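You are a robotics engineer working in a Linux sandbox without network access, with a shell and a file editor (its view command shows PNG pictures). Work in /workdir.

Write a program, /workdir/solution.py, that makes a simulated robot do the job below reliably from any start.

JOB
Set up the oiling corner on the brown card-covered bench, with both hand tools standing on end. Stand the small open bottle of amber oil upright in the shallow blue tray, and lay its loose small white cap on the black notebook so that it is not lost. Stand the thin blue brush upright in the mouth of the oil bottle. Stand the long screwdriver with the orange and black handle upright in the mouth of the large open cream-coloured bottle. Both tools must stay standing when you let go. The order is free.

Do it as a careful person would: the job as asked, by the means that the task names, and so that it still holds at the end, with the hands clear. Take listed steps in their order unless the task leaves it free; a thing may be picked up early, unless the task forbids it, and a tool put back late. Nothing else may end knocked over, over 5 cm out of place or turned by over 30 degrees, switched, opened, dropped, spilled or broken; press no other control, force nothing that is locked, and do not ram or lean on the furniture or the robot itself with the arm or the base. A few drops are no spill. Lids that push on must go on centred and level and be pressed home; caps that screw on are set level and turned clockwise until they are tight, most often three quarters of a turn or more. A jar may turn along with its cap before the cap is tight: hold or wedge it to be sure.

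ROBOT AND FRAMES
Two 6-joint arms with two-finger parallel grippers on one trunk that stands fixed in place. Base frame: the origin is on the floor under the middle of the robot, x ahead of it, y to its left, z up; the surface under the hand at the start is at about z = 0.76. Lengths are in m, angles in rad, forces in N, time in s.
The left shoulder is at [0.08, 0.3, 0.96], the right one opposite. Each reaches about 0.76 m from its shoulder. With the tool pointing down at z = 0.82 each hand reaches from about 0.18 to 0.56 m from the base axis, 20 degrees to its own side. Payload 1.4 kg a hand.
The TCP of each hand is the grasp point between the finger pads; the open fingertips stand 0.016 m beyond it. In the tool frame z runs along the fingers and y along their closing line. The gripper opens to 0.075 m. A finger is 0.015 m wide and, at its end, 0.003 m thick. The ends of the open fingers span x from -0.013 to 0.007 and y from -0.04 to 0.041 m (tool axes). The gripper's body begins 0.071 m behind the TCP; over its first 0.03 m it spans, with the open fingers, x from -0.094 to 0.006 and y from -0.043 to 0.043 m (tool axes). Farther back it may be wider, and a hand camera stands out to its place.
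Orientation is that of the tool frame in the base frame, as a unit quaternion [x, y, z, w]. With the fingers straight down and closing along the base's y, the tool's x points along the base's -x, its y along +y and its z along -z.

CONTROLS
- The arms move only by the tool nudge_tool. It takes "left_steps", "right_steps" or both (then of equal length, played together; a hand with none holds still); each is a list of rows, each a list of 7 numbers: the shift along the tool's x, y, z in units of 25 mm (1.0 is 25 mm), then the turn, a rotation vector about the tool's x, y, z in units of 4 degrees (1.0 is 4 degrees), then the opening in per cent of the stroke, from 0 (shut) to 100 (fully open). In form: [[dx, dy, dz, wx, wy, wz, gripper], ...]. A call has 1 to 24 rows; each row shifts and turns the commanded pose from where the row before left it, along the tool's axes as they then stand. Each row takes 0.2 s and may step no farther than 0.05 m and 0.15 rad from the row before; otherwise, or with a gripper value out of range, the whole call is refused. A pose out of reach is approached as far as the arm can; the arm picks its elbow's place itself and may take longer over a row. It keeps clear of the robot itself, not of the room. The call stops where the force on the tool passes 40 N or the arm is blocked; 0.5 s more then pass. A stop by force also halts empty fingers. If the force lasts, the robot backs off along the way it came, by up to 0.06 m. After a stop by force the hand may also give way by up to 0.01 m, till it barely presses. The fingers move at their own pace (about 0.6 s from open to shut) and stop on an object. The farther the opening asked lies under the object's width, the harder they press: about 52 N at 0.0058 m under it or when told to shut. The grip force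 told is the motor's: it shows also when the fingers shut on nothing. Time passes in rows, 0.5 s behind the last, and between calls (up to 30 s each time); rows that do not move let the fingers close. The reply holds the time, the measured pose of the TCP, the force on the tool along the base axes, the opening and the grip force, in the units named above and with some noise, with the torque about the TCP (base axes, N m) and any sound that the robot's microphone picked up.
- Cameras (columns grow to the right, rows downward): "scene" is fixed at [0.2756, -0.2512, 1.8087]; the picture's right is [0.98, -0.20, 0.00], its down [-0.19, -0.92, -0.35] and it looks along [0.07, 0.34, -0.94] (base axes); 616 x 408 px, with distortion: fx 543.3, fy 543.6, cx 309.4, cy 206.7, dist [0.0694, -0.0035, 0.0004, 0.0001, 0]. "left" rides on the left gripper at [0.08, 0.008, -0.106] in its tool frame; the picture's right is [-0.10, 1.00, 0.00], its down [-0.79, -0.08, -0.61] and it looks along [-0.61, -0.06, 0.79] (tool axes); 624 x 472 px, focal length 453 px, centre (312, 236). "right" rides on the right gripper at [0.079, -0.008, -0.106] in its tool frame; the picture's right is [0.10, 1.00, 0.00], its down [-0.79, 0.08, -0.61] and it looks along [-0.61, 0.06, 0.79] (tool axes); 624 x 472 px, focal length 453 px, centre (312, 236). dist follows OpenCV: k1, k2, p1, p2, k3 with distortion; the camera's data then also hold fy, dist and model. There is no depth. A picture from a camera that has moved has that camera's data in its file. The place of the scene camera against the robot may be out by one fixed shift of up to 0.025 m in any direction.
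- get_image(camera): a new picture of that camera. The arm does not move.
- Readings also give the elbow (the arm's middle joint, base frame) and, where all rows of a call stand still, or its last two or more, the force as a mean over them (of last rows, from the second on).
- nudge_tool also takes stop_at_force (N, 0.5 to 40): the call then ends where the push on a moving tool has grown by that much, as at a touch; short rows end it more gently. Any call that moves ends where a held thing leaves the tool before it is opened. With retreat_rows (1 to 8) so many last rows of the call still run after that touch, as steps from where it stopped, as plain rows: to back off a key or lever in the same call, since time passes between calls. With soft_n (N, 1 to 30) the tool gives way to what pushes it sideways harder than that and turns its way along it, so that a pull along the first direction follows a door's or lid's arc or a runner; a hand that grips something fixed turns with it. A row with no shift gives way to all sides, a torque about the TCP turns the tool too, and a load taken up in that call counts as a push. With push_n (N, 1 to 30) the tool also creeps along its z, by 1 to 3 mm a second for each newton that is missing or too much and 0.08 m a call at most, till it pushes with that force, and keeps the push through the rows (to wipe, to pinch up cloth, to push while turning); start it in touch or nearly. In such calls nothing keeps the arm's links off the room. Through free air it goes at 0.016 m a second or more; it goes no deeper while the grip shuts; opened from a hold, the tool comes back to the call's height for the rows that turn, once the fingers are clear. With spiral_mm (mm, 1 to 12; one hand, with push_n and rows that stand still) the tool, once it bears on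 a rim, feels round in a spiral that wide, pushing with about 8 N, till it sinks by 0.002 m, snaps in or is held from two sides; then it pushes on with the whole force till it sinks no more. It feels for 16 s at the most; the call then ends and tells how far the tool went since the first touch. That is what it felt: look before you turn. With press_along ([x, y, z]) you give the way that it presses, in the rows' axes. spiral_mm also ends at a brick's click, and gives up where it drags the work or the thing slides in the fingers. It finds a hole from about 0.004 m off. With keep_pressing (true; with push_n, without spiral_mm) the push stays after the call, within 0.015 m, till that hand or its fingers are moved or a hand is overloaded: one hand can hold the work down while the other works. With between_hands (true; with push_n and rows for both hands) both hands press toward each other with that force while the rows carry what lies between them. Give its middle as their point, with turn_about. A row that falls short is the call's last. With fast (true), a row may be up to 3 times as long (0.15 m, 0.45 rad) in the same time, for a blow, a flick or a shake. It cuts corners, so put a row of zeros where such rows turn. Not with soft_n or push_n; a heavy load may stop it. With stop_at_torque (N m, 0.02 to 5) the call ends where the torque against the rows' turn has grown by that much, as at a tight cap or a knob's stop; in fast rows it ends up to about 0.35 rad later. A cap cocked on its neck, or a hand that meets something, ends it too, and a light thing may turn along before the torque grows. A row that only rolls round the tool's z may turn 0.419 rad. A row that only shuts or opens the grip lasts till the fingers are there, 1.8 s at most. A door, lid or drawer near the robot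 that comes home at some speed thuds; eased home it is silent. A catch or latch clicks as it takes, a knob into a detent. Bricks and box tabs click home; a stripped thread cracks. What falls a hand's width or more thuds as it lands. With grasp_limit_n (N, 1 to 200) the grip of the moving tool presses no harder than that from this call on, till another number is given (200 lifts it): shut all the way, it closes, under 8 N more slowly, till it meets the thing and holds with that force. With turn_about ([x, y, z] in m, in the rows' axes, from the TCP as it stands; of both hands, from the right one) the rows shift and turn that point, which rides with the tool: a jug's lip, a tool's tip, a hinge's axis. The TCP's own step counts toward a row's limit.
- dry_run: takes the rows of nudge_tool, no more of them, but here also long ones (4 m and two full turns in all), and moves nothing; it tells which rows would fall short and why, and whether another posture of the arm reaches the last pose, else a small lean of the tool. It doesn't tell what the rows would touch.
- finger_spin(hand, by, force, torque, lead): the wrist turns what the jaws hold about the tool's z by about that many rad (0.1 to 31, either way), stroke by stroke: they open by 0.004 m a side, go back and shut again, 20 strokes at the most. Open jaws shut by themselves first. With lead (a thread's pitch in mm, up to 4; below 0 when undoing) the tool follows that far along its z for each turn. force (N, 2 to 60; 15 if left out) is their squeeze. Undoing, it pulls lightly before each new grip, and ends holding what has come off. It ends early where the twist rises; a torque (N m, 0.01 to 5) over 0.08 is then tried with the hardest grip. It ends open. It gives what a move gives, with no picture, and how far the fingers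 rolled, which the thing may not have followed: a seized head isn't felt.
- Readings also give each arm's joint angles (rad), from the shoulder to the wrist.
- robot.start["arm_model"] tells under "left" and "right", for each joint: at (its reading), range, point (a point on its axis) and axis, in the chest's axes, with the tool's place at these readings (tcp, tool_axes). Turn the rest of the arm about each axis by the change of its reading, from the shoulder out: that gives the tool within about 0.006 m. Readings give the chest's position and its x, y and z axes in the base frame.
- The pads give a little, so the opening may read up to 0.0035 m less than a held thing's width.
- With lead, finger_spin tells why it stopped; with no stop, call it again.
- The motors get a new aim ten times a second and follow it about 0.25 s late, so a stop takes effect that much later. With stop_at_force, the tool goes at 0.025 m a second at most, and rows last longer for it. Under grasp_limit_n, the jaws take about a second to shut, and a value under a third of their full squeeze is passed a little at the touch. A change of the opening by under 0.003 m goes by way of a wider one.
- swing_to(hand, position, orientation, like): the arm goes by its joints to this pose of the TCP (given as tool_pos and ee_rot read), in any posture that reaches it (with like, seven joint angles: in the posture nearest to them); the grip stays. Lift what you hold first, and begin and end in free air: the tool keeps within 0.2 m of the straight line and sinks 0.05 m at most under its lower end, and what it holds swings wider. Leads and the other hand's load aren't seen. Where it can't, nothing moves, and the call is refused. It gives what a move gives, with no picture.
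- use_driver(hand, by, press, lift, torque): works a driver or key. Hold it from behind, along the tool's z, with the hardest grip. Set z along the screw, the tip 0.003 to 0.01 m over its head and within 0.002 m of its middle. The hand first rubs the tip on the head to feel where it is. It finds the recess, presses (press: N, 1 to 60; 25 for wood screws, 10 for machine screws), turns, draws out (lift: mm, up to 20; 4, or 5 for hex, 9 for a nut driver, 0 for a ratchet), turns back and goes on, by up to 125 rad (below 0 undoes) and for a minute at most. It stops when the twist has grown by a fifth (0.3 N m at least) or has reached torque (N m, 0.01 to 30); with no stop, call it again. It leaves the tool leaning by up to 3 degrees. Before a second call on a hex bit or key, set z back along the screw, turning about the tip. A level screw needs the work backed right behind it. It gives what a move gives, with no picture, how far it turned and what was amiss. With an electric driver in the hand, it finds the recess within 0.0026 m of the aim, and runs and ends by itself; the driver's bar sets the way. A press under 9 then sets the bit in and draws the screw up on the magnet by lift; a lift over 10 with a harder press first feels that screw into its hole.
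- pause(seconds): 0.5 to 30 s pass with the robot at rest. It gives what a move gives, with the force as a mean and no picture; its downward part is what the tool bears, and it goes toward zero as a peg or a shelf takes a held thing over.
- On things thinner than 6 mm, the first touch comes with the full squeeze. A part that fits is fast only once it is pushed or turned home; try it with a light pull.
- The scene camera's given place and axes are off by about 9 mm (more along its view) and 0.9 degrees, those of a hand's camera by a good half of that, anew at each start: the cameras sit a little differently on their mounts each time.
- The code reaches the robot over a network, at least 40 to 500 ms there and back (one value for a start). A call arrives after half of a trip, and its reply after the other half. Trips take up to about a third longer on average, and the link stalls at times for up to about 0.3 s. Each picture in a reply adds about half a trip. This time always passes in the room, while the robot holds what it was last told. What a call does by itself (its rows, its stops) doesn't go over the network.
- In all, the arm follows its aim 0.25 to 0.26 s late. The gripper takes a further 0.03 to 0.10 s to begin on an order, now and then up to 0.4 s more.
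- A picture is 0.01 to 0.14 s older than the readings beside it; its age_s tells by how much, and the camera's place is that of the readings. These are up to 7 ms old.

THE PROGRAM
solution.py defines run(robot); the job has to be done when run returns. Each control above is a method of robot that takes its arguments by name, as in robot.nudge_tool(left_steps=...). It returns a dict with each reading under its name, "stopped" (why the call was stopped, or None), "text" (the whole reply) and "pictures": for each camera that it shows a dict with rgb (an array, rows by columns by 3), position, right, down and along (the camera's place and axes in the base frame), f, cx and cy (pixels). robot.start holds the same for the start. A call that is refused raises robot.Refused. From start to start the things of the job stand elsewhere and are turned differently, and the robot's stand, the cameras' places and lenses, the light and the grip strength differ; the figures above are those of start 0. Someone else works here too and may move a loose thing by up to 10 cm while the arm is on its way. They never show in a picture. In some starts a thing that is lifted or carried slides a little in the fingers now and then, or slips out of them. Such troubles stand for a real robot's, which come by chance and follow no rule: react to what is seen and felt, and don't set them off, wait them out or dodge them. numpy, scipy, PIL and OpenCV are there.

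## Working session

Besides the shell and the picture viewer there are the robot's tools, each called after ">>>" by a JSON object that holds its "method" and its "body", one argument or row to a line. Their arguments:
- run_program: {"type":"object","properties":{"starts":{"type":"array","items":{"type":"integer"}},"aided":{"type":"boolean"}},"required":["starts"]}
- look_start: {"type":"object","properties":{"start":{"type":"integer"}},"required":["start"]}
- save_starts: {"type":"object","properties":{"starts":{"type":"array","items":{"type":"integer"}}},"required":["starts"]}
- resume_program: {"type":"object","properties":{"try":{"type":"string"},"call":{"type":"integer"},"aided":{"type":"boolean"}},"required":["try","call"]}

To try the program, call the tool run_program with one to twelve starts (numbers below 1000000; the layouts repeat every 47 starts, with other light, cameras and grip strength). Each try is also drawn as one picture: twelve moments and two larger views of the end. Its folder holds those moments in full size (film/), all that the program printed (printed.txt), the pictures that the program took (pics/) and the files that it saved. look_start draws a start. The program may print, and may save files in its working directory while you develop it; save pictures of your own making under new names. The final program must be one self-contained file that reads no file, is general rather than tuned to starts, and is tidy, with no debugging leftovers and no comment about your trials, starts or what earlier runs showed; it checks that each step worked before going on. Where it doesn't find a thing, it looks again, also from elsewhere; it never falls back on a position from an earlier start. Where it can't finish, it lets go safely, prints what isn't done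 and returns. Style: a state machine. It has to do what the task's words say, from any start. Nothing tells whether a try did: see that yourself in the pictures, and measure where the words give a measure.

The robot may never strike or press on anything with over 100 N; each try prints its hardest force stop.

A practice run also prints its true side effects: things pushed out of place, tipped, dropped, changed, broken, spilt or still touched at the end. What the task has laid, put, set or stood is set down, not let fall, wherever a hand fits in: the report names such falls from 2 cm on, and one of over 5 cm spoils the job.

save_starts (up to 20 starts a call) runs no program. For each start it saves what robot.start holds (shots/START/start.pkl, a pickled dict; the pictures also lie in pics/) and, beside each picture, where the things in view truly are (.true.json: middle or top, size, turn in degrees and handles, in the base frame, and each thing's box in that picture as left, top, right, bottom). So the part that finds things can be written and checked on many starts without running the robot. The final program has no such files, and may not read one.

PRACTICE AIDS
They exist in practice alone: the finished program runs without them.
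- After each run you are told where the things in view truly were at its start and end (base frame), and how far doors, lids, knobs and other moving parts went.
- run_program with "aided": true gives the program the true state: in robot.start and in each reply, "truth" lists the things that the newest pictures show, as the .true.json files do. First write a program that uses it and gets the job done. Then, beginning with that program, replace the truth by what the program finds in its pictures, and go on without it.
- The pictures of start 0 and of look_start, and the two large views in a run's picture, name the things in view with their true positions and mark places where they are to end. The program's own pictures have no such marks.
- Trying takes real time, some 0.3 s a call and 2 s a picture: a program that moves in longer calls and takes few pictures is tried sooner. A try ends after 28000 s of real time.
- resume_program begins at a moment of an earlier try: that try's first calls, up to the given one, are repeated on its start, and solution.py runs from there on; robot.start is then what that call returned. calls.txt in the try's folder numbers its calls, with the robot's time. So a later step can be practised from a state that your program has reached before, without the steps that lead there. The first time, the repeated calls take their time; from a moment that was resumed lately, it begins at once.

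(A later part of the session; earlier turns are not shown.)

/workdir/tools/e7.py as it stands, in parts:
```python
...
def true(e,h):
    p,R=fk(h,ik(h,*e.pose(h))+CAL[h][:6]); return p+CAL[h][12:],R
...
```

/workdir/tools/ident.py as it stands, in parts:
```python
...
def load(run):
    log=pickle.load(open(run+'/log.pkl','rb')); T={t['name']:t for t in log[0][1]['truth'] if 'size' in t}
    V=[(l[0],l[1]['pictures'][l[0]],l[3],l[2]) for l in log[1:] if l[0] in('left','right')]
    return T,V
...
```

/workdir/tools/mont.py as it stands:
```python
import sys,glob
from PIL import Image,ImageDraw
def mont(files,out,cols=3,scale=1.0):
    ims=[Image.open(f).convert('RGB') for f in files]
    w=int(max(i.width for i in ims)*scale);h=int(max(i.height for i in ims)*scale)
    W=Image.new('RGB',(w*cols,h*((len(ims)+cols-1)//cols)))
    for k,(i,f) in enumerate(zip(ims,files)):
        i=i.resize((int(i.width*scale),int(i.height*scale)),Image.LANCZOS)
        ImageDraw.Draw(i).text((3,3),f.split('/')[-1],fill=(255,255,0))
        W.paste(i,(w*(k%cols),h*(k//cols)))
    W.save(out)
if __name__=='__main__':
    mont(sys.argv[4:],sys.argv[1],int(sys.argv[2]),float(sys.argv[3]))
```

>>> {"method": "resume_program", "body": {
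  "try": "007_start0",
  "call": 95,
  "aided": true
}}

```text
start 0: the program ran to its end; ended at 268 s after 166 calls; force stops 0; side effects: screwdriver is still touched; picture: runs/012_start0/film.png
truly, at the start (base frame, m): small oil bottle middle [0.551, -0.172, 0.809], turned -110.0 degrees; bobbin tray middle [0.42, 0.01, 0.769], turned 90.0 degrees; small lint brush middle [0.319, -0.022, 0.767], turned 71.0 degrees; cross screwdriver middle [0.25, -0.02, 0.777], turned 90.0 degrees; large glue bottle middle [0.458, -0.124, 0.846], turned 98.0 degrees; lid middle [0.32, 0.06, 0.768], turned 90.0 degrees; tally book middle [0.267, 0.268, 0.768], turned -172.0 degrees; masking tape roll middle [0.382, -0.2, 0.782], turned 90.0 degrees; shoe upper middle [0.528, 0.211, 0.829], its own corners [[0.536, 0.293, 0.813], [0.472, 0.272, 0.814], [0.517, 0.112, 0.813], [0.594, 0.137, 0.811]], 100% lying open; shoe upper middle [0.527, 0.211, 0.826], its own corners [[0.536, 0.293, 0.811], [0.472, 0.272, 0.81], [0.517, 0.112, 0.81], [0.593, 0.137, 0.809]], 100% lying open; shoe upper middle [0.527, 0.211, 0.824], its own corners [[0.536, 0.293, 0.807], [0.472, 0.272, 0.808], [0.517, 0.112, 0.807], [0.593, 0.137, 0.807]], 100% lying open; shoe upper middle [0.527, 0.211, 0.821], its own corners [[0.536, 0.293, 0.805], [0.472, 0.272, 0.805], [0.517, 0.112, 0.804], [0.593, 0.137, 0.804]], 100% lying open; shoe upper middle [0.528, 0.211, 0.818], its own corners [[0.536, 0.293, 0.802], [0.472, 0.272, 0.802], [0.518, 0.112, 0.802], [0.593, 0.137, 0.802]], 100% lying open; shoe upper middle [0.528, 0.211, 0.816], its own corners [[0.536, 0.293, 0.8], [0.473, 0.272, 0.8], [0.518, 0.112, 0.8], [0.593, 0.137, 0.8]], 100% lying open; red basket middle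 [0.577, 0.196, 0.814], turned 108.0 degrees; black insole board pack middle [0.577, 0.196, 0.782], turned 108.0 degrees
truly, at the end (base frame, m): small oil bottle middle [0.418, 0.011, 0.814], turned -92.0 degrees; bobbin tray middle [0.42, 0.01, 0.769], turned 90.0 degrees; small lint brush middle [0.417, 0.009, 0.825], turned 150.0 degrees; cross screwdriver middle [0.459, -0.125, 0.935], turned 17.0 degrees; large glue bottle middle [0.459, -0.124, 0.846], turned 98.0 degrees; lid middle [0.32, 0.06, 0.768], turned 90.0 degrees; tally book middle [0.267, 0.268, 0.768], turned -172.0 degrees; masking tape roll middle [0.382, -0.2, 0.782], turned 90.0 degrees; lid middle [0.662, -0.273, 0.945], turned 90.0 degrees; shoe upper middle [0.642, -0.039, 0.802], its own corners [[0.719, -0.064, 0.776], [0.711, 0.004, 0.777], [0.546, -0.008, 0.789], [0.556, -0.089, 0.786]], 98% lying open; shoe upper middle [0.641, -0.039, 0.799], its own corners [[0.718, -0.064, 0.774], [0.71, 0.004, 0.775], [0.545, -0.008, 0.786], [0.554, -0.089, 0.783]], 97% lying open; shoe upper middle [0.639, -0.039, 0.796], its own corners [[0.716, -0.064, 0.772], [0.709, 0.003, 0.773], [0.544, -0.008, 0.782], [0.553, -0.089, 0.779]], 95% lying open; shoe upper middle [0.638, -0.039, 0.793], its own corners [[0.715, -0.064, 0.77], [0.708, 0.003, 0.771], [0.543, -0.008, 0.778], [0.552, -0.089, 0.775]], 96% lying open; shoe upper middle [0.636, -0.039, 0.791], its own corners [[0.714, -0.064, 0.768], [0.707, 0.003, 0.768], [0.541, -0.008, 0.774], [0.55, -0.089, 0.772]], 97% lying open; shoe upper middle [0.635, -0.039, 0.788], its own corners [[0.713, -0.064, 0.766], [0.706, 0.002, 0.766], [0.54, -0.009, 0.77], [0.549, -0.089, 0.769]], 96% lying open; shoe upper middle [0.634, -0.039, 0.785], its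 own corners [[0.712, -0.064, 0.764], [0.705, 0.002, 0.764], [0.539, -0.009, 0.766], [0.548, -0.088, 0.766]], 97% lying open
   err [ 1.4  0.5 -4. ] [-1.33 -0.25 -0.35]
   err [ 0.6 -0.3 -0.5] [-0.07  0.21 -0.32]
   err [-0.6  0.7 -0.4] [0.4  0.11 0.69]
   err [ 4.9 -0.6 -3.1] [ 0.27  0.32 -0.31]
   err [ 4.7  0.7 -3.4] [-0.04  0.2  -0.19]
   err [-0.5 -0.6 -2.4] [ 0.01  0.5  -0.04]
   err [1.5 0.6 3. ] [-0.03 -0.7   0.02]
   err [ 1.1 -0.1 -4.4] [-0.19  0.71 -0.26]
   err [ 3.2 -0.2  0.3] [-0.16 -0.26 -0.17]
   err [ 1.6 -0.3 -2.9] [-0.22  0.14 -0.15]
   err [ 5.2 -1.8  2.7] [-0.31 -0.64 -0.46]
   err [ 0.5  0.7 -1.8] [-0.27  0.38 -0.02]
set (0, 0) 0.931 sd [ 0.461 -0.124  0.933] dir [ 0.0351  0.     -0.9994] tilt 91 23.0 [0.83, 1.036] bottle [0.458, -0.124, 0.846]
   released sd [ 0.462 -0.125  0.929] dir [ 0.1927  0.     -0.9812] tilt 91 1.0 [0.825, 1.033] bottle [0.459, -0.124, 0.846]
set (0, 0) 0.936 sd [ 0.458 -0.124  0.935] dir [ 0.0175 -0.0175 -0.9997] tilt 90 8.0 [0.833, 1.038] bottle [0.459, -0.124, 0.846]
   released sd [ 0.46  -0.125  0.929] dir [ 0.124  -0.0354 -0.9917] tilt 90 -7.0 [0.826, 1.033] bottle [0.459, -0.124, 0.846]
set (0, 0.003) 0.931 sd [ 0.457 -0.12   0.931] dir [ 0.      0.0179 -0.9998] tilt 91 103.0 [0.828, 1.033] bottle [0.459, -0.124, 0.846]
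   released sd [ 0.457 -0.121  0.93 ] dir [-0.1078  0.2157 -0.9705] tilt 102 116.0 [0.825, 1.034] bottle [0.459, -0.124, 0.846]
set (0.003, 0) 0.931 sd [ 0.461 -0.124  0.934] dir [ 0.0179  0.     -0.9998] tilt 90 14.0 [0.831, 1.036] bottle [0.459, -0.123, 0.846]
   released sd [ 0.461 -0.124  0.929] dir [ 0.1414  0.0177 -0.9898] tilt 92 4.0 [0.825, 1.033] bottle [0.459, -0.123, 0.846]
set (0, -0.005) 0.931 sd [ 0.458 -0.129  0.932] dir [ 0.  0. -1.] tilt 91 80.0 [0.83, 1.034] bottle [0.459, -0.123, 0.846]
   released sd [ 0.456 -0.129  0.93 ] dir [-0.1784 -0.0714 -0.9814] tilt 85 -160.0 [0.825, 1.034] bottle [0.458, -0.124, 0.846]
set (-0.005, 0) 0.932 sd [ 0.453 -0.126  0.932] dir [ 0.     -0.0179 -0.9998] tilt 90 -21.0 [0.83, 1.034] bottle [0.459, -0.124, 0.846]
   released sd [ 0.453 -0.126  0.931] dir [-0.1237 -0.0707 -0.9898] tilt 85 -154.0 [0.827, 1.035] bottle [0.459, -0.124, 0.846]
set (0, 0) 0.93 sd [ 0.458 -0.125  0.931] dir [ 0.0179  0.0179 -0.9997] tilt 91 66.0 [0.828, 1.033] bottle [0.459, -0.124, 0.846]
   released sd [ 0.459 -0.125  0.93 ] dir [ 0.0357  0.     -0.9994] tilt 90 0.0 [0.827, 1.032] bottle [0.459, -0.124, 0.846]
```

```bash
cd /workdir
python tools/mont.py viz/a.png 3 0.85 $(for s in 3 8 10 14 21 25 31 33 36; do echo shots/$s/pics/000_scene.png; done)
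```

```text
(no output)
```

View /workdir/viz/a.png

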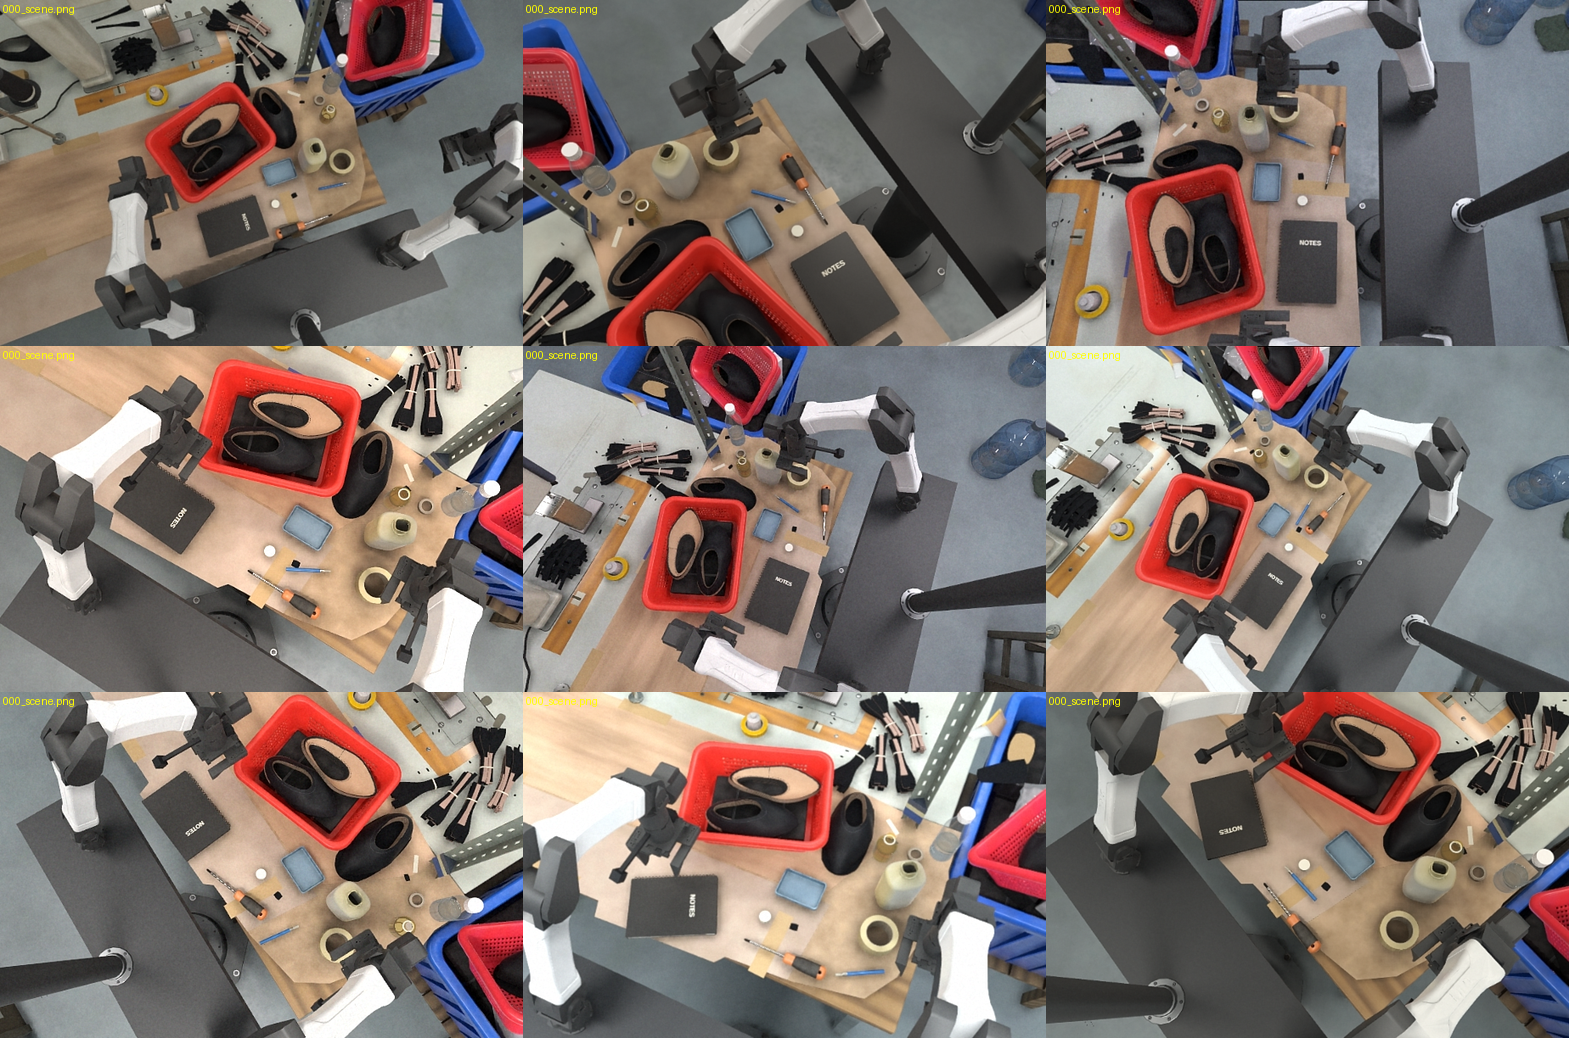

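```bash
cd /workdir; mkdir -p src; python - <<'E'
import pickle,json,numpy as np
for s in range(0,39,1):
    d=pickle.load(open(f'shots/{s}/start.pkl','rb'))
    T={t['name']:t for t in json.load(open(f'shots/{s}/pics/000_scene.true.json'))['things'] if 'size' in t and t['centre'][2]<.9}
    o,g=T['small oil bottle']['centre'],T['large glue bottle']['centre']
    if s==0: print(d.keys()); print(d['text'][-600:])
    print(s,d['chest position'],T['bobbin tray']['foot_top_z'],T['bobbin tray']['centre'][:2],'oil',o[:2],'glue',g[:2],'d %.3f'%np.hypot(o[0]-g[0],o[1]-g[1]),d['left_tool_pos'],d['right_tool_pos'])
E
cat > src/a_geometry.py <<'E'
import cv2
import numpy as np
from scipy.ndimage import map_coordinates
from scipy.spatial.transform import Rotation

UP = np.array([0.0, 0.0, 1.0])
BENCH = 0.761


# ---------------------------------------------------------------- geometry

def spin(axis, angle):
    """Rotation matrices about a coordinate axis."""
    angle = np.asarray(angle, float)
    i, j = (axis + 1) % 3, (axis + 2) % 3
    m = np.zeros(angle.shape + (3, 3))
    m[..., axis, axis] = 1
    m[..., i, i] = m[..., j, j] = np.cos(angle)
    m[..., j, i] = np.sin(angle)
    m[..., i, j] = -np.sin(angle)
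    return m


def norm(v):
    return np.sqrt(np.sum(np.square(v), axis=-1))


def unit(v):
    return v / np.maximum(norm(v), 1e-12)[..., None]


class Pose:
    """A position and a rotation matrix, or arrays of them."""

    def __init__(self, p=(0.0, 0.0, 0.0), r=np.eye(3)):
        self.p, self.r = np.asarray(p, float), np.asarray(r, float)

    def __matmul__(self, other):
        return Pose(self.p + (self.r @ other.p[..., None])[..., 0], self.r @ other.r)

    def __getitem__(self, index):
        return Pose(self.p[index], self.r[index])

    def inverse(self):
        back = np.swapaxes(self.r, -1, -2)
        return Pose(-(back @ self.p[..., None])[..., 0], back)

    def to_world(self, points):
        return points @ np.swapaxes(self.r, -1, -2) + self.p[..., None, :]

    def to_local(self, points):
        return (points - self.p[..., None, :]) @ self.r

    def shifted(self, shift):
        return Pose(self.p + shift, self.r)

    def moved(self, step):
        """Shifted by step[:3] and turned about its origin by step[3:], in base axes."""
        return Pose(self.p + step[:3], Rotation.from_rotvec(step[3:]).as_matrix() @ self.r)

    def step_to(self, other):
        return np.r_[other.p - self.p, Rotation.from_matrix(other.r @ self.r.T).as_rotvec()]


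# -------------------------------------------------------------- kinematics

SIDE = {"left": 1.0, "right": -1.0}
UPPER_ARM, FOREARM, FOREARM_BEND, WRIST, HAND, CRANK = 0.264, 0.2523, 0.2402, 0.0735, 0.1667, 0.044
JOINT_LOW = np.array([-1.6, -1.2, FOREARM_BEND + 0.25, -1.535, -1.535, -2.059])
JOINT_HIGH = np.array([1.6, 2.059, 3.054, 1.535, 1.535, 2.059])
STROKE = 0.075


def arm_foot(hand):
    return np.array([0.06, 0.3 * SIDE[hand], 0.96])


def forward(hand, q):
    """The TCP's pose and the arm's shoulder, elbow and wrist frames at joint angles q."""
    yaw = spin(2, q[..., 0])
    shoulder = arm_foot(hand) + 0.02 * yaw[..., 0]
    elbow = shoulder + UPPER_ARM * (yaw @ spin(1, q[..., 1]))[..., 2]
    wrist = elbow + FOREARM * (yaw @ spin(1, q[..., 1] + q[..., 2] - FOREARM_BEND))[..., 2]
    pitch = yaw @ spin(1, q[..., 1:4].sum(-1))
    r = pitch @ spin(0, q[..., 4]) @ spin(2, q[..., 5])
    tcp = wrist + WRIST * pitch[..., 2] + HAND * r[..., 2] + CRANK * r[..., 0]
    return Pose(tcp, r), shoulder, elbow, Pose(wrist, pitch)


def backward(hand, tcp):
    """Joint angles for TCP poses; those out of reach come out beyond the joint limits."""
    d = tcp.p - HAND * tcp.r[..., 2] - CRANK * tcp.r[..., 0] - arm_foot(hand)
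    yaw = np.arctan2(d[..., 1], d[..., 0])
    m = spin(2, -yaw) @ tcp.r
    pitch = np.arctan2(m[..., 0, 2], m[..., 2, 2]) % (2 * np.pi)
    out = np.hypot(d[..., 0], d[..., 1]) - 0.02 - WRIST * np.sin(pitch)
    high = d[..., 2] - WRIST * np.cos(pitch)
    cosine = (out ** 2 + high ** 2 - UPPER_ARM ** 2 - FOREARM ** 2) / (2 * UPPER_ARM * FOREARM)
    bend = np.arccos(np.clip(cosine, -1, 1))
    lean = np.arctan2(out, high) - np.arctan2(FOREARM * np.sin(bend), UPPER_ARM + FOREARM * np.cos(bend))
    return np.stack([yaw, lean, bend + FOREARM_BEND, pitch - lean - bend - FOREARM_BEND,
                     np.arcsin(np.clip(-m[..., 1, 2], -1, 1)), np.arctan2(m[..., 1, 0], m[..., 1, 1])], -1)


def joint_room(q):
    return np.minimum(q - JOINT_LOW, JOINT_HIGH - q).min(-1)


# Balls that cover a finger (x, z, radius, how far the middle lies outside the gap) and the gripper's body.
FINGER_BALLS = np.array([[0.002, 0.010, 0.004, 0.001], [0.002, -0.003, 0.005, 0.002], [-0.011, -0.001, 0.004, 0.002],
                         [0.000, -0.018, 0.007, 0.003], [-0.022, -0.014, 0.005, 0.003], [-0.002, -0.034, 0.009, 0.006],
                         [-0.036, -0.028, 0.007, 0.005], [-0.007, -0.054, 0.014, 0.011], [-0.032, -0.052, 0.014, 0.010],
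                         [-0.056, -0.050, 0.012, 0.010], [-0.083, -0.066, 0.014, 0.012]])
BODY_BALLS = np.array([[x, y, -0.084, 0.017] for x in (-0.008, -0.044, -0.08) for y in (-0.028, 0, 0.028)]
                      + [[-0.044, 0, z, 0.033] for z in (-0.115, -0.145, -0.175)]
                      + [[x, 0, -0.121, 0.008] for x in (0.0, 0.02, 0.04, 0.06)] + [[0.088, 0, -0.121, 0.016]])
TIP_BALLS = 6
NO_BALLS = np.zeros((0, 4))


def hand_balls(width):
    """Rows of x, y, z, radius in the tool frame; the first TIP_BALLS are the finger ends."""
    fingers = [[x, side * (width / 2 + out), z, radius] for x, z, radius, out in FINGER_BALLS for side in (-1, 1)]
    return np.vstack([fingers, BODY_BALLS])


def arm_balls(hand, q, tool_balls):
    """Middles and radii of the balls that cover the tool and the arm."""
    tcp, shoulder, elbow, wrist = forward(hand, q)
    joint = wrist.to_world(np.array([[-0.065, 0, WRIST], [-0.04, 0, WRIST / 2], [0, 0, 0]]))
    links = [elbow + (wrist.p - elbow) * t for t in (0, 0.25, 0.5, 0.75)]
    links += [shoulder + (elbow - shoulder) * t for t in (0.4, 0.7)]
    middles = np.concatenate([tcp.to_world(tool_balls[:, :3]), joint, np.stack(links, -2)], -2)
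    return middles, np.r_[tool_balls[:, 3], 0.04, 0.04, 0.045, 0.055, 0.05, 0.045, 0.04, 0.045, 0.045]

E
```

```text
dict_keys(['stopped', 'text', 'time', 'left_tool_pos', 'left_ee_rot', 'left_ft_force', 'left_wrist_torque', 'left_width', 'left_gripper_force', 'left_joint angles', 'left_elbow', 'right_tool_pos', 'right_ee_rot', 'right_ft_force', 'right_wrist_torque', 'right_width', 'right_gripper_force', 'right_joint angles', 'right_elbow', 'chest position', 'chest axes', 'pictures', 'arm_model'])
0.4]
left_wrist_torque: [0.01, -0.01, -0.02]
left_width: 0.075
left_gripper_force: 0.0
left_joint angles: [-0.003, 0.466, 0.0, 1.628, 1.047, 1.566, -0.005]
left_elbow: [0.1979, 0.3011, 1.196]
right_tool_pos: [0.3992, -0.2978, 0.8846]
right_ee_rot: [-0.004, 1.0, 0.004, 0.005]
right_ft_force: [0.5, -0.2, 0.0]
right_wrist_torque: [0.01, 0.0, -0.01]
right_width: 0.075
right_gripper_force: 0.0
right_joint angles: [0.003, 0.468, 0.0, 1.627, 1.037, 1.564, -0.005]
right_elbow: [0.1991, -0.2987, 1.196]
chest position: [-0.0001, -0.0, 0.96]
chest axes: [[1.0, 0.0, 0.0], [0.0, 1.0, 0.0], [0.0, 0.0, 1.0]]
0 [-0.0001, -0.0, 0.96] [0.761, 0.777] [0.42, 0.01] oil [0.551, -0.172] glue [0.458, -0.124] d 0.105 [0.3973, 0.3005, 0.8854] [0.3992, -0.2978, 0.8846]
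1 [-0.0, -0.0, 0.9601] [0.761, 0.777] [0.47, 0.01] oil [0.623, -0.136] glue [0.508, -0.124] d 0.116 [0.3987, 0.2997, 0.8846] [0.3993, -0.3003, 0.8848]
2 [0.0002, 0.0001, 0.9599] [0.761, 0.777] [0.42, 0.01] oil [0.554, -0.186] glue [0.458, -0.124] d 0.114 [0.3976, 0.3, 0.885] [0.3978, -0.3032, 0.8847]
3 [0.0001, -0.0, 0.9602] [0.761, 0.777] [0.42, -0.09] oil [0.557, -0.318] glue [0.427, -0.203] d 0.174 [0.3945, 0.2997, 0.8916] [0.2309, -0.6099, 0.8829]
4 [-0.0001, 0.0, 0.9601] [0.761, 0.777] [0.42, -0.04] oil [0.6, -0.207] glue [0.458, -0.174] d 0.146 [0.3936, 0.3021, 0.8907] [0.3971, -0.3001, 0.8842]
5 [0.0001, -0.0, 0.9599] [0.761, 0.777] [0.47, -0.09] oil [0.605, -0.231] glue [0.508, -0.224] d 0.097 [0.394, 0.2997, 0.8895] [0.3968, -0.3008, 0.8851]
6 [0.0, 0.0001, 0.96] [0.761, 0.777] [0.47, -0.04] oil [0.58, -0.242] glue [0.459, -0.157] d 0.148 [0.3937, 0.3023, 0.8912] [0.3955, -0.2996, 0.8841]
7 [-0.0, -0.0001, 0.96] [0.761, 0.777] [0.47, 0.01] oil [0.613, -0.141] glue [0.573, -0.231] d 0.098 [0.398, 0.3001, 0.8852] [0.3976, -0.3003, 0.8844]
8 [-0.0, 0.0001, 0.9599] [0.761, 0.777] [0.52, -0.09] oil [0.696, -0.242] glue [0.597, -0.287] d 0.109 [0.3983, 0.3021, 0.8861] [0.398, -0.3008, 0.8847]
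9 [-0.0001, 0.0001, 0.9598] [0.761, 0.777] [0.52, 0.01] oil [0.697, -0.148] glue [0.6, -0.181] d 0.102 [0.3964, 0.2972, 0.8851] [0.3983, -0.3003, 0.8844]
10 [-0.0002, -0.0001, 0.9602] [0.761, 0.777] [0.47, -0.09] oil [0.607, -0.259] glue [0.508, -0.224] d 0.105 [0.3933, 0.2996, 0.8901] [0.397, -0.3002, 0.8853]
11 [-0.0, -0.0001, 0.9601] [0.761, 0.777] [0.47, -0.09] oil [0.601, -0.293] glue [0.499, -0.2] d 0.138 [0.398, 0.3001, 0.8861] [0.3982, -0.3005, 0.8848]
12 [-0.0, 0.0001, 0.9601] [0.761, 0.777] [0.42, -0.04] oil [0.557, -0.264] glue [0.458, -0.174] d 0.134 [0.3072, 0.2996, 0.8843] [0.397, -0.2994, 0.8843]
13 [0.0001, -0.0001, 0.96] [0.761, 0.777] [0.47, 0.01] oil [0.56, -0.221] glue [0.508, -0.124] d 0.110 [0.3954, 0.2982, 0.8956] [0.3983, -0.3007, 0.8846]
14 [0.0002, 0.0, 0.9599] [0.761, 0.777] [0.47, -0.04] oil [0.646, -0.192] glue [0.552, -0.209] d 0.096 [0.3977, 0.2984, 0.8852] [0.3983, -0.301, 0.8847]
15 [-0.0, -0.0001, 0.9599] [0.761, 0.777] [0.47, -0.04] oil [0.607, -0.32] glue [0.557, -0.227] d 0.106 [0.3976, 0.2993, 0.8858] [0.3975, -0.2992, 0.8847]
16 [0.0001, -0.0001, 0.96] [0.761, 0.777] [0.47, 0.01] oil [0.646, -0.142] glue [0.548, -0.149] d 0.098 [0.3999, 0.2994, 0.8854] [0.3981, -0.301, 0.8848]
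17 [-0.0001, 0.0001, 0.96] [0.761, 0.777] [0.47, -0.09] oil [0.6, -0.314] glue [0.48, -0.202] d 0.164 [0.3978, 0.3004, 0.8859] [0.2437, -0.6036, 0.8814]
18 [0.0, 0.0001, 0.9599] [0.761, 0.777] [0.42, -0.09] oil [0.504, -0.336] glue [0.458, -0.224] d 0.121 [0.3976, 0.2974, 0.8845] [0.3084, -0.2999, 0.8844]
19 [-0.0003, 0.0001, 0.9601] [0.761, 0.777] [0.42, -0.09] oil [0.546, -0.244] glue [0.458, -0.224] d 0.090 [0.3976, 0.2997, 0.8849] [0.3081, -0.3, 0.8847]
20 [-0.0001, -0.0001, 0.96] [0.761, 0.777] [0.52, -0.04] oil [0.639, -0.296] glue [0.558, -0.174] d 0.146 [0.3978, 0.3031, 0.8858] [0.3981, -0.2993, 0.8844]
21 [0.0001, -0.0, 0.96] [0.761, 0.777] [0.47, -0.09] oil [0.632, -0.257] glue [0.54, -0.274] d 0.094 [0.3972, 0.3005, 0.886] [0.3979, -0.3003, 0.8842]
22 [-0.0001, -0.0001, 0.9601] [0.761, 0.777] [0.42, -0.09] oil [0.564, -0.33] glue [0.458, -0.224] d 0.150 [0.3974, 0.2996, 0.8852] [0.3081, -0.2996, 0.8848]
23 [-0.0001, -0.0, 0.9598] [0.761, 0.777] [0.47, -0.04] oil [0.559, -0.294] glue [0.468, -0.159] d 0.163 [0.3977, 0.3, 0.8861] [0.2735, -0.581, 0.8881]
24 [0.0001, 0.0, 0.9599] [0.761, 0.777] [0.47, 0.01] oil [0.613, -0.145] glue [0.508, -0.124] d 0.107 [0.3972, 0.2991, 0.8853] [0.3959, -0.3002, 0.8842]
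25 [-0.0, 0.0001, 0.9599] [0.761, 0.777] [0.52, -0.04] oil [0.686, -0.194] glue [0.589, -0.225] d 0.102 [0.3974, 0.3016, 0.8865] [0.3971, -0.302, 0.8845]
26 [0.0, -0.0, 0.9599] [0.761, 0.777] [0.47, -0.09] oil [0.605, -0.293] glue [0.508, -0.224] d 0.119 [0.3963, 0.3038, 0.8872] [0.3951, -0.2996, 0.8842]
27 [0.0001, 0.0001, 0.9601] [0.761, 0.777] [0.52, -0.04] oil [0.704, -0.207] glue [0.609, -0.246] d 0.103 [0.399, 0.2996, 0.8852] [0.3964, -0.3028, 0.8843]
28 [-0.0001, -0.0, 0.9601] [0.761, 0.777] [0.47, 0.01] oil [0.615, -0.225] glue [0.53, -0.188] d 0.093 [0.399, 0.2973, 0.8848] [0.3938, -0.3013, 0.8844]
29 [-0.0002, 0.0001, 0.9601] [0.761, 0.777] [0.47, -0.09] oil [0.646, -0.242] glue [0.546, -0.276] d 0.106 [0.3975, 0.3013, 0.8857] [0.3958, -0.3003, 0.8846]
30 [-0.0002, 0.0001, 0.9601] [0.761, 0.777] [0.47, -0.04] oil [0.596, -0.245] glue [0.508, -0.174] d 0.113 [0.3968, 0.2994, 0.8852] [0.3992, -0.2996, 0.8847]
31 [-0.0002, 0.0, 0.96] [0.761, 0.777] [0.47, -0.04] oil [0.596, -0.3] glue [0.508, -0.174] d 0.154 [0.3943, 0.3028, 0.8918] [0.3972, -0.303, 0.8843]
32 [0.0, 0.0002, 0.9601] [0.761, 0.777] [0.52, -0.09] oil [0.619, -0.35] glue [0.62, -0.249] d 0.101 [0.3972, 0.2983, 0.8856] [0.2509, -0.6007, 0.883]
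33 [0.0, -0.0001, 0.9599] [0.761, 0.777] [0.52, 0.01] oil [0.696, -0.142] glue [0.599, -0.202] d 0.114 [0.3983, 0.3007, 0.8858] [0.3993, -0.3002, 0.885]
34 [-0.0001, -0.0, 0.9599] [0.761, 0.777] [0.47, -0.04] oil [0.607, -0.266] glue [0.508, -0.174] d 0.135 [0.3993, 0.2999, 0.8851] [0.3978, -0.2998, 0.8847]
35 [0.0, -0.0, 0.9599] [0.761, 0.777] [0.47, -0.09] oil [0.601, -0.29] glue [0.508, -0.224] d 0.114 [0.3966, 0.3008, 0.885] [0.3973, -0.2999, 0.8842]
36 [-0.0001, -0.0, 0.9601] [0.761, 0.777] [0.47, 0.01] oil [0.646, -0.142] glue [0.549, -0.159] d 0.098 [0.3983, 0.3001, 0.8853] [0.3968, -0.3031, 0.8843]
37 [0.0, -0.0, 0.96] [0.761, 0.777] [0.47, -0.04] oil [0.654, -0.197] glue [0.545, -0.193] d 0.109 [0.3968, 0.2981, 0.8848] [0.397, -0.3006, 0.8844]
38 [-0.0002, 0.0, 0.9597] [0.761, 0.777] [0.47, -0.09] oil [0.626, -0.245] glue [0.488, -0.196] d 0.146 [0.3974, 0.3011, 0.8855] [0.3938, -0.3004, 0.8846]
```

```bash
cd /workdir; cat > tools/g1.py <<'E'
import pickle,os
def tool_R(az,tilt=0.0): return spin(2,az)@spin(1,np.pi-tilt)
def run(robot):
    last=robot.start; log=[('start',robot.start)]; fr=[]
    def read(h): return Pose(last[h+'_tool_pos'],Rotation.from_quat(last[h+'_ee_rot']).as_matrix())
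    cmd={h:backward(h,read(h)) for h in SIDE}
    def go(h,q1):
        nonlocal last
        q0=cmd[h]; n=1
        while True:
            P=forward(h,q0+(q1-q0)*np.linspace(0,1,n+1)[:,None])[0]; D=P[:-1].inverse()@P[1:]; rv=Rotation.from_matrix(D.r).as_rotvec()
            if norm(D.p).max()<.04 and norm(rv).max()<.14: break
            n+=1
        rows=np.c_[D.p/.025,rv/np.radians(4),np.full(n,100.)].tolist()
        for i in range(0,n,24):
            last=robot.nudge_tool(**{h+'_steps':rows[i:i+24]}); assert not last['stopped'],last['stopped']
        cmd[h]=q1; fr.append((h,q1,backward(h,read(h)),last[h+'_ft_force']))
    def pic(c):
        r=robot.get_image(camera=c); log.append((c,r['pictures'][c],{k:v for k,v in last.items() if k not in('pictures','truth')},r['truth'])); return r
    park={h:backward(h,Pose([.22,.5*SIDE[h],1.03],tool_R(.9*SIDE[h]))) for h in SIDE}
    for h in SIDE: go(h,backward(h,read(h).shifted(UP*.12))); go(h,park[h])
    T={t['name']:t for t in pic('scene')['truth'] if 'size' in t and not(t['name']=='lid' and t['centre'][2]>.9)}
    tr=np.array(T['bobbin tray']['centre'])*[1,1,0]; g=T['large glue bottle']
    B=[((0.06,0,0.868),(0.24,0.82,0.05),0),((0.5,0,0.66),(2,2,0.24),0),((0,0,1.4),(0.06,0.06,1),0),(tr+[.157,.186,.814],(.36,.28,.107),np.radians(108)),(tr+[.25,-.295,.86],(.065,.065,.186),0),(tr+[.5,0,1.2],(.45,2,.9),0),(tr+[.22,-.05,.79],(.24,.09,.07),0),(tr+[-.038,-.21,.782],(.086,.086,.045),0),(g['centre'],g['size'],np.radians(g['yaw'])),(T['small oil bottle']['centre'],T['small oil bottle']['size'],0)]
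    def clear(h,q):
        C,r=arm_balls(h,q,hand_balls(.075)); best=1
        for c,s,yaw in B: best=np.minimum(best,(norm(np.maximum(np.abs((C-c)@spin(2,yaw))-np.array(s)/2,0))-r).min(-1))
        O,ro=arm_balls('left' if h=='right' else 'right',cmd['left' if h=='right' else 'right'],hand_balls(.075))
        return np.minimum(best,(norm(C[...,:,None,:]-O)-ro-r[:,None]).min((-1,-2)))
    rng=np.random.default_rng(int(abs(g['centre'][0]*1e4+g['yaw'])))
    for h,names in(('right',['bobbin tray','small oil bottle','large glue bottle','cross screwdriver','small lint brush','small oil bottle','large glue bottle','small lint brush','bobbin tray','cross screwdriver']),('left',['bobbin tray','lid','tally book','large glue bottle','cross screwdriver','small lint brush','lid','large glue bottle'])):
        p0=robot.start['pictures'][h]; t0=Pose(robot.start[h+'_tool_pos'],Rotation.from_quat(robot.start[h+'_ee_rot']).as_matrix())
        mount=t0.inverse()@Pose(p0['position'],np.stack([p0['right'],p0['down'],p0['along']],1))
        for k,n in enumerate(names):
            X=np.array([T[n]['centre']]); Q=rng.uniform(JOINT_LOW+.1,JOINT_HIGH-.1,(150000,6)); v=(forward(h,Q)[0]@mount).to_local(X)[:,0]; u=v[:,:2]/v[:,2:]*453+[312,236]
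            ok=(v[:,2]>.12)&(v[:,2]<(.42 if k<5 else .3))&(abs(u[:,0]-312)<(80 if k%2 else 150))&(u[:,1]>90)&(u[:,1]<(260 if k%2 else 150)); Q=Q[ok][:600]; Q=Q[clear(h,Q)>.05]
            for q in Q:
                if clear(h,cmd[h]+(q-cmd[h])*np.linspace(0,1,20)[:,None]).min()>.045: go(h,q); pic(h); break
            if k in(1,3):
                q=cmd[h].copy()
                for j in range(14): go(h,q+rng.normal(0,.008,6))
        for it in range(3000):
            q=(cmd[h]+park[h])/2+rng.normal(0,.3,6)*(it>0)
            if joint_room(q)>.05 and min(clear(h,a+(q-a)*np.linspace(0,1,20)[:,None]).min() for a in(cmd[h],park[h]))>.04: go(h,q); go(h,park[h]); break
    pic('scene'); pickle.dump((log,fr),open('log.pkl','wb'))
E
cat src/a_geometry.py tools/g1.py > solution.py
```

```text
(no output)
```

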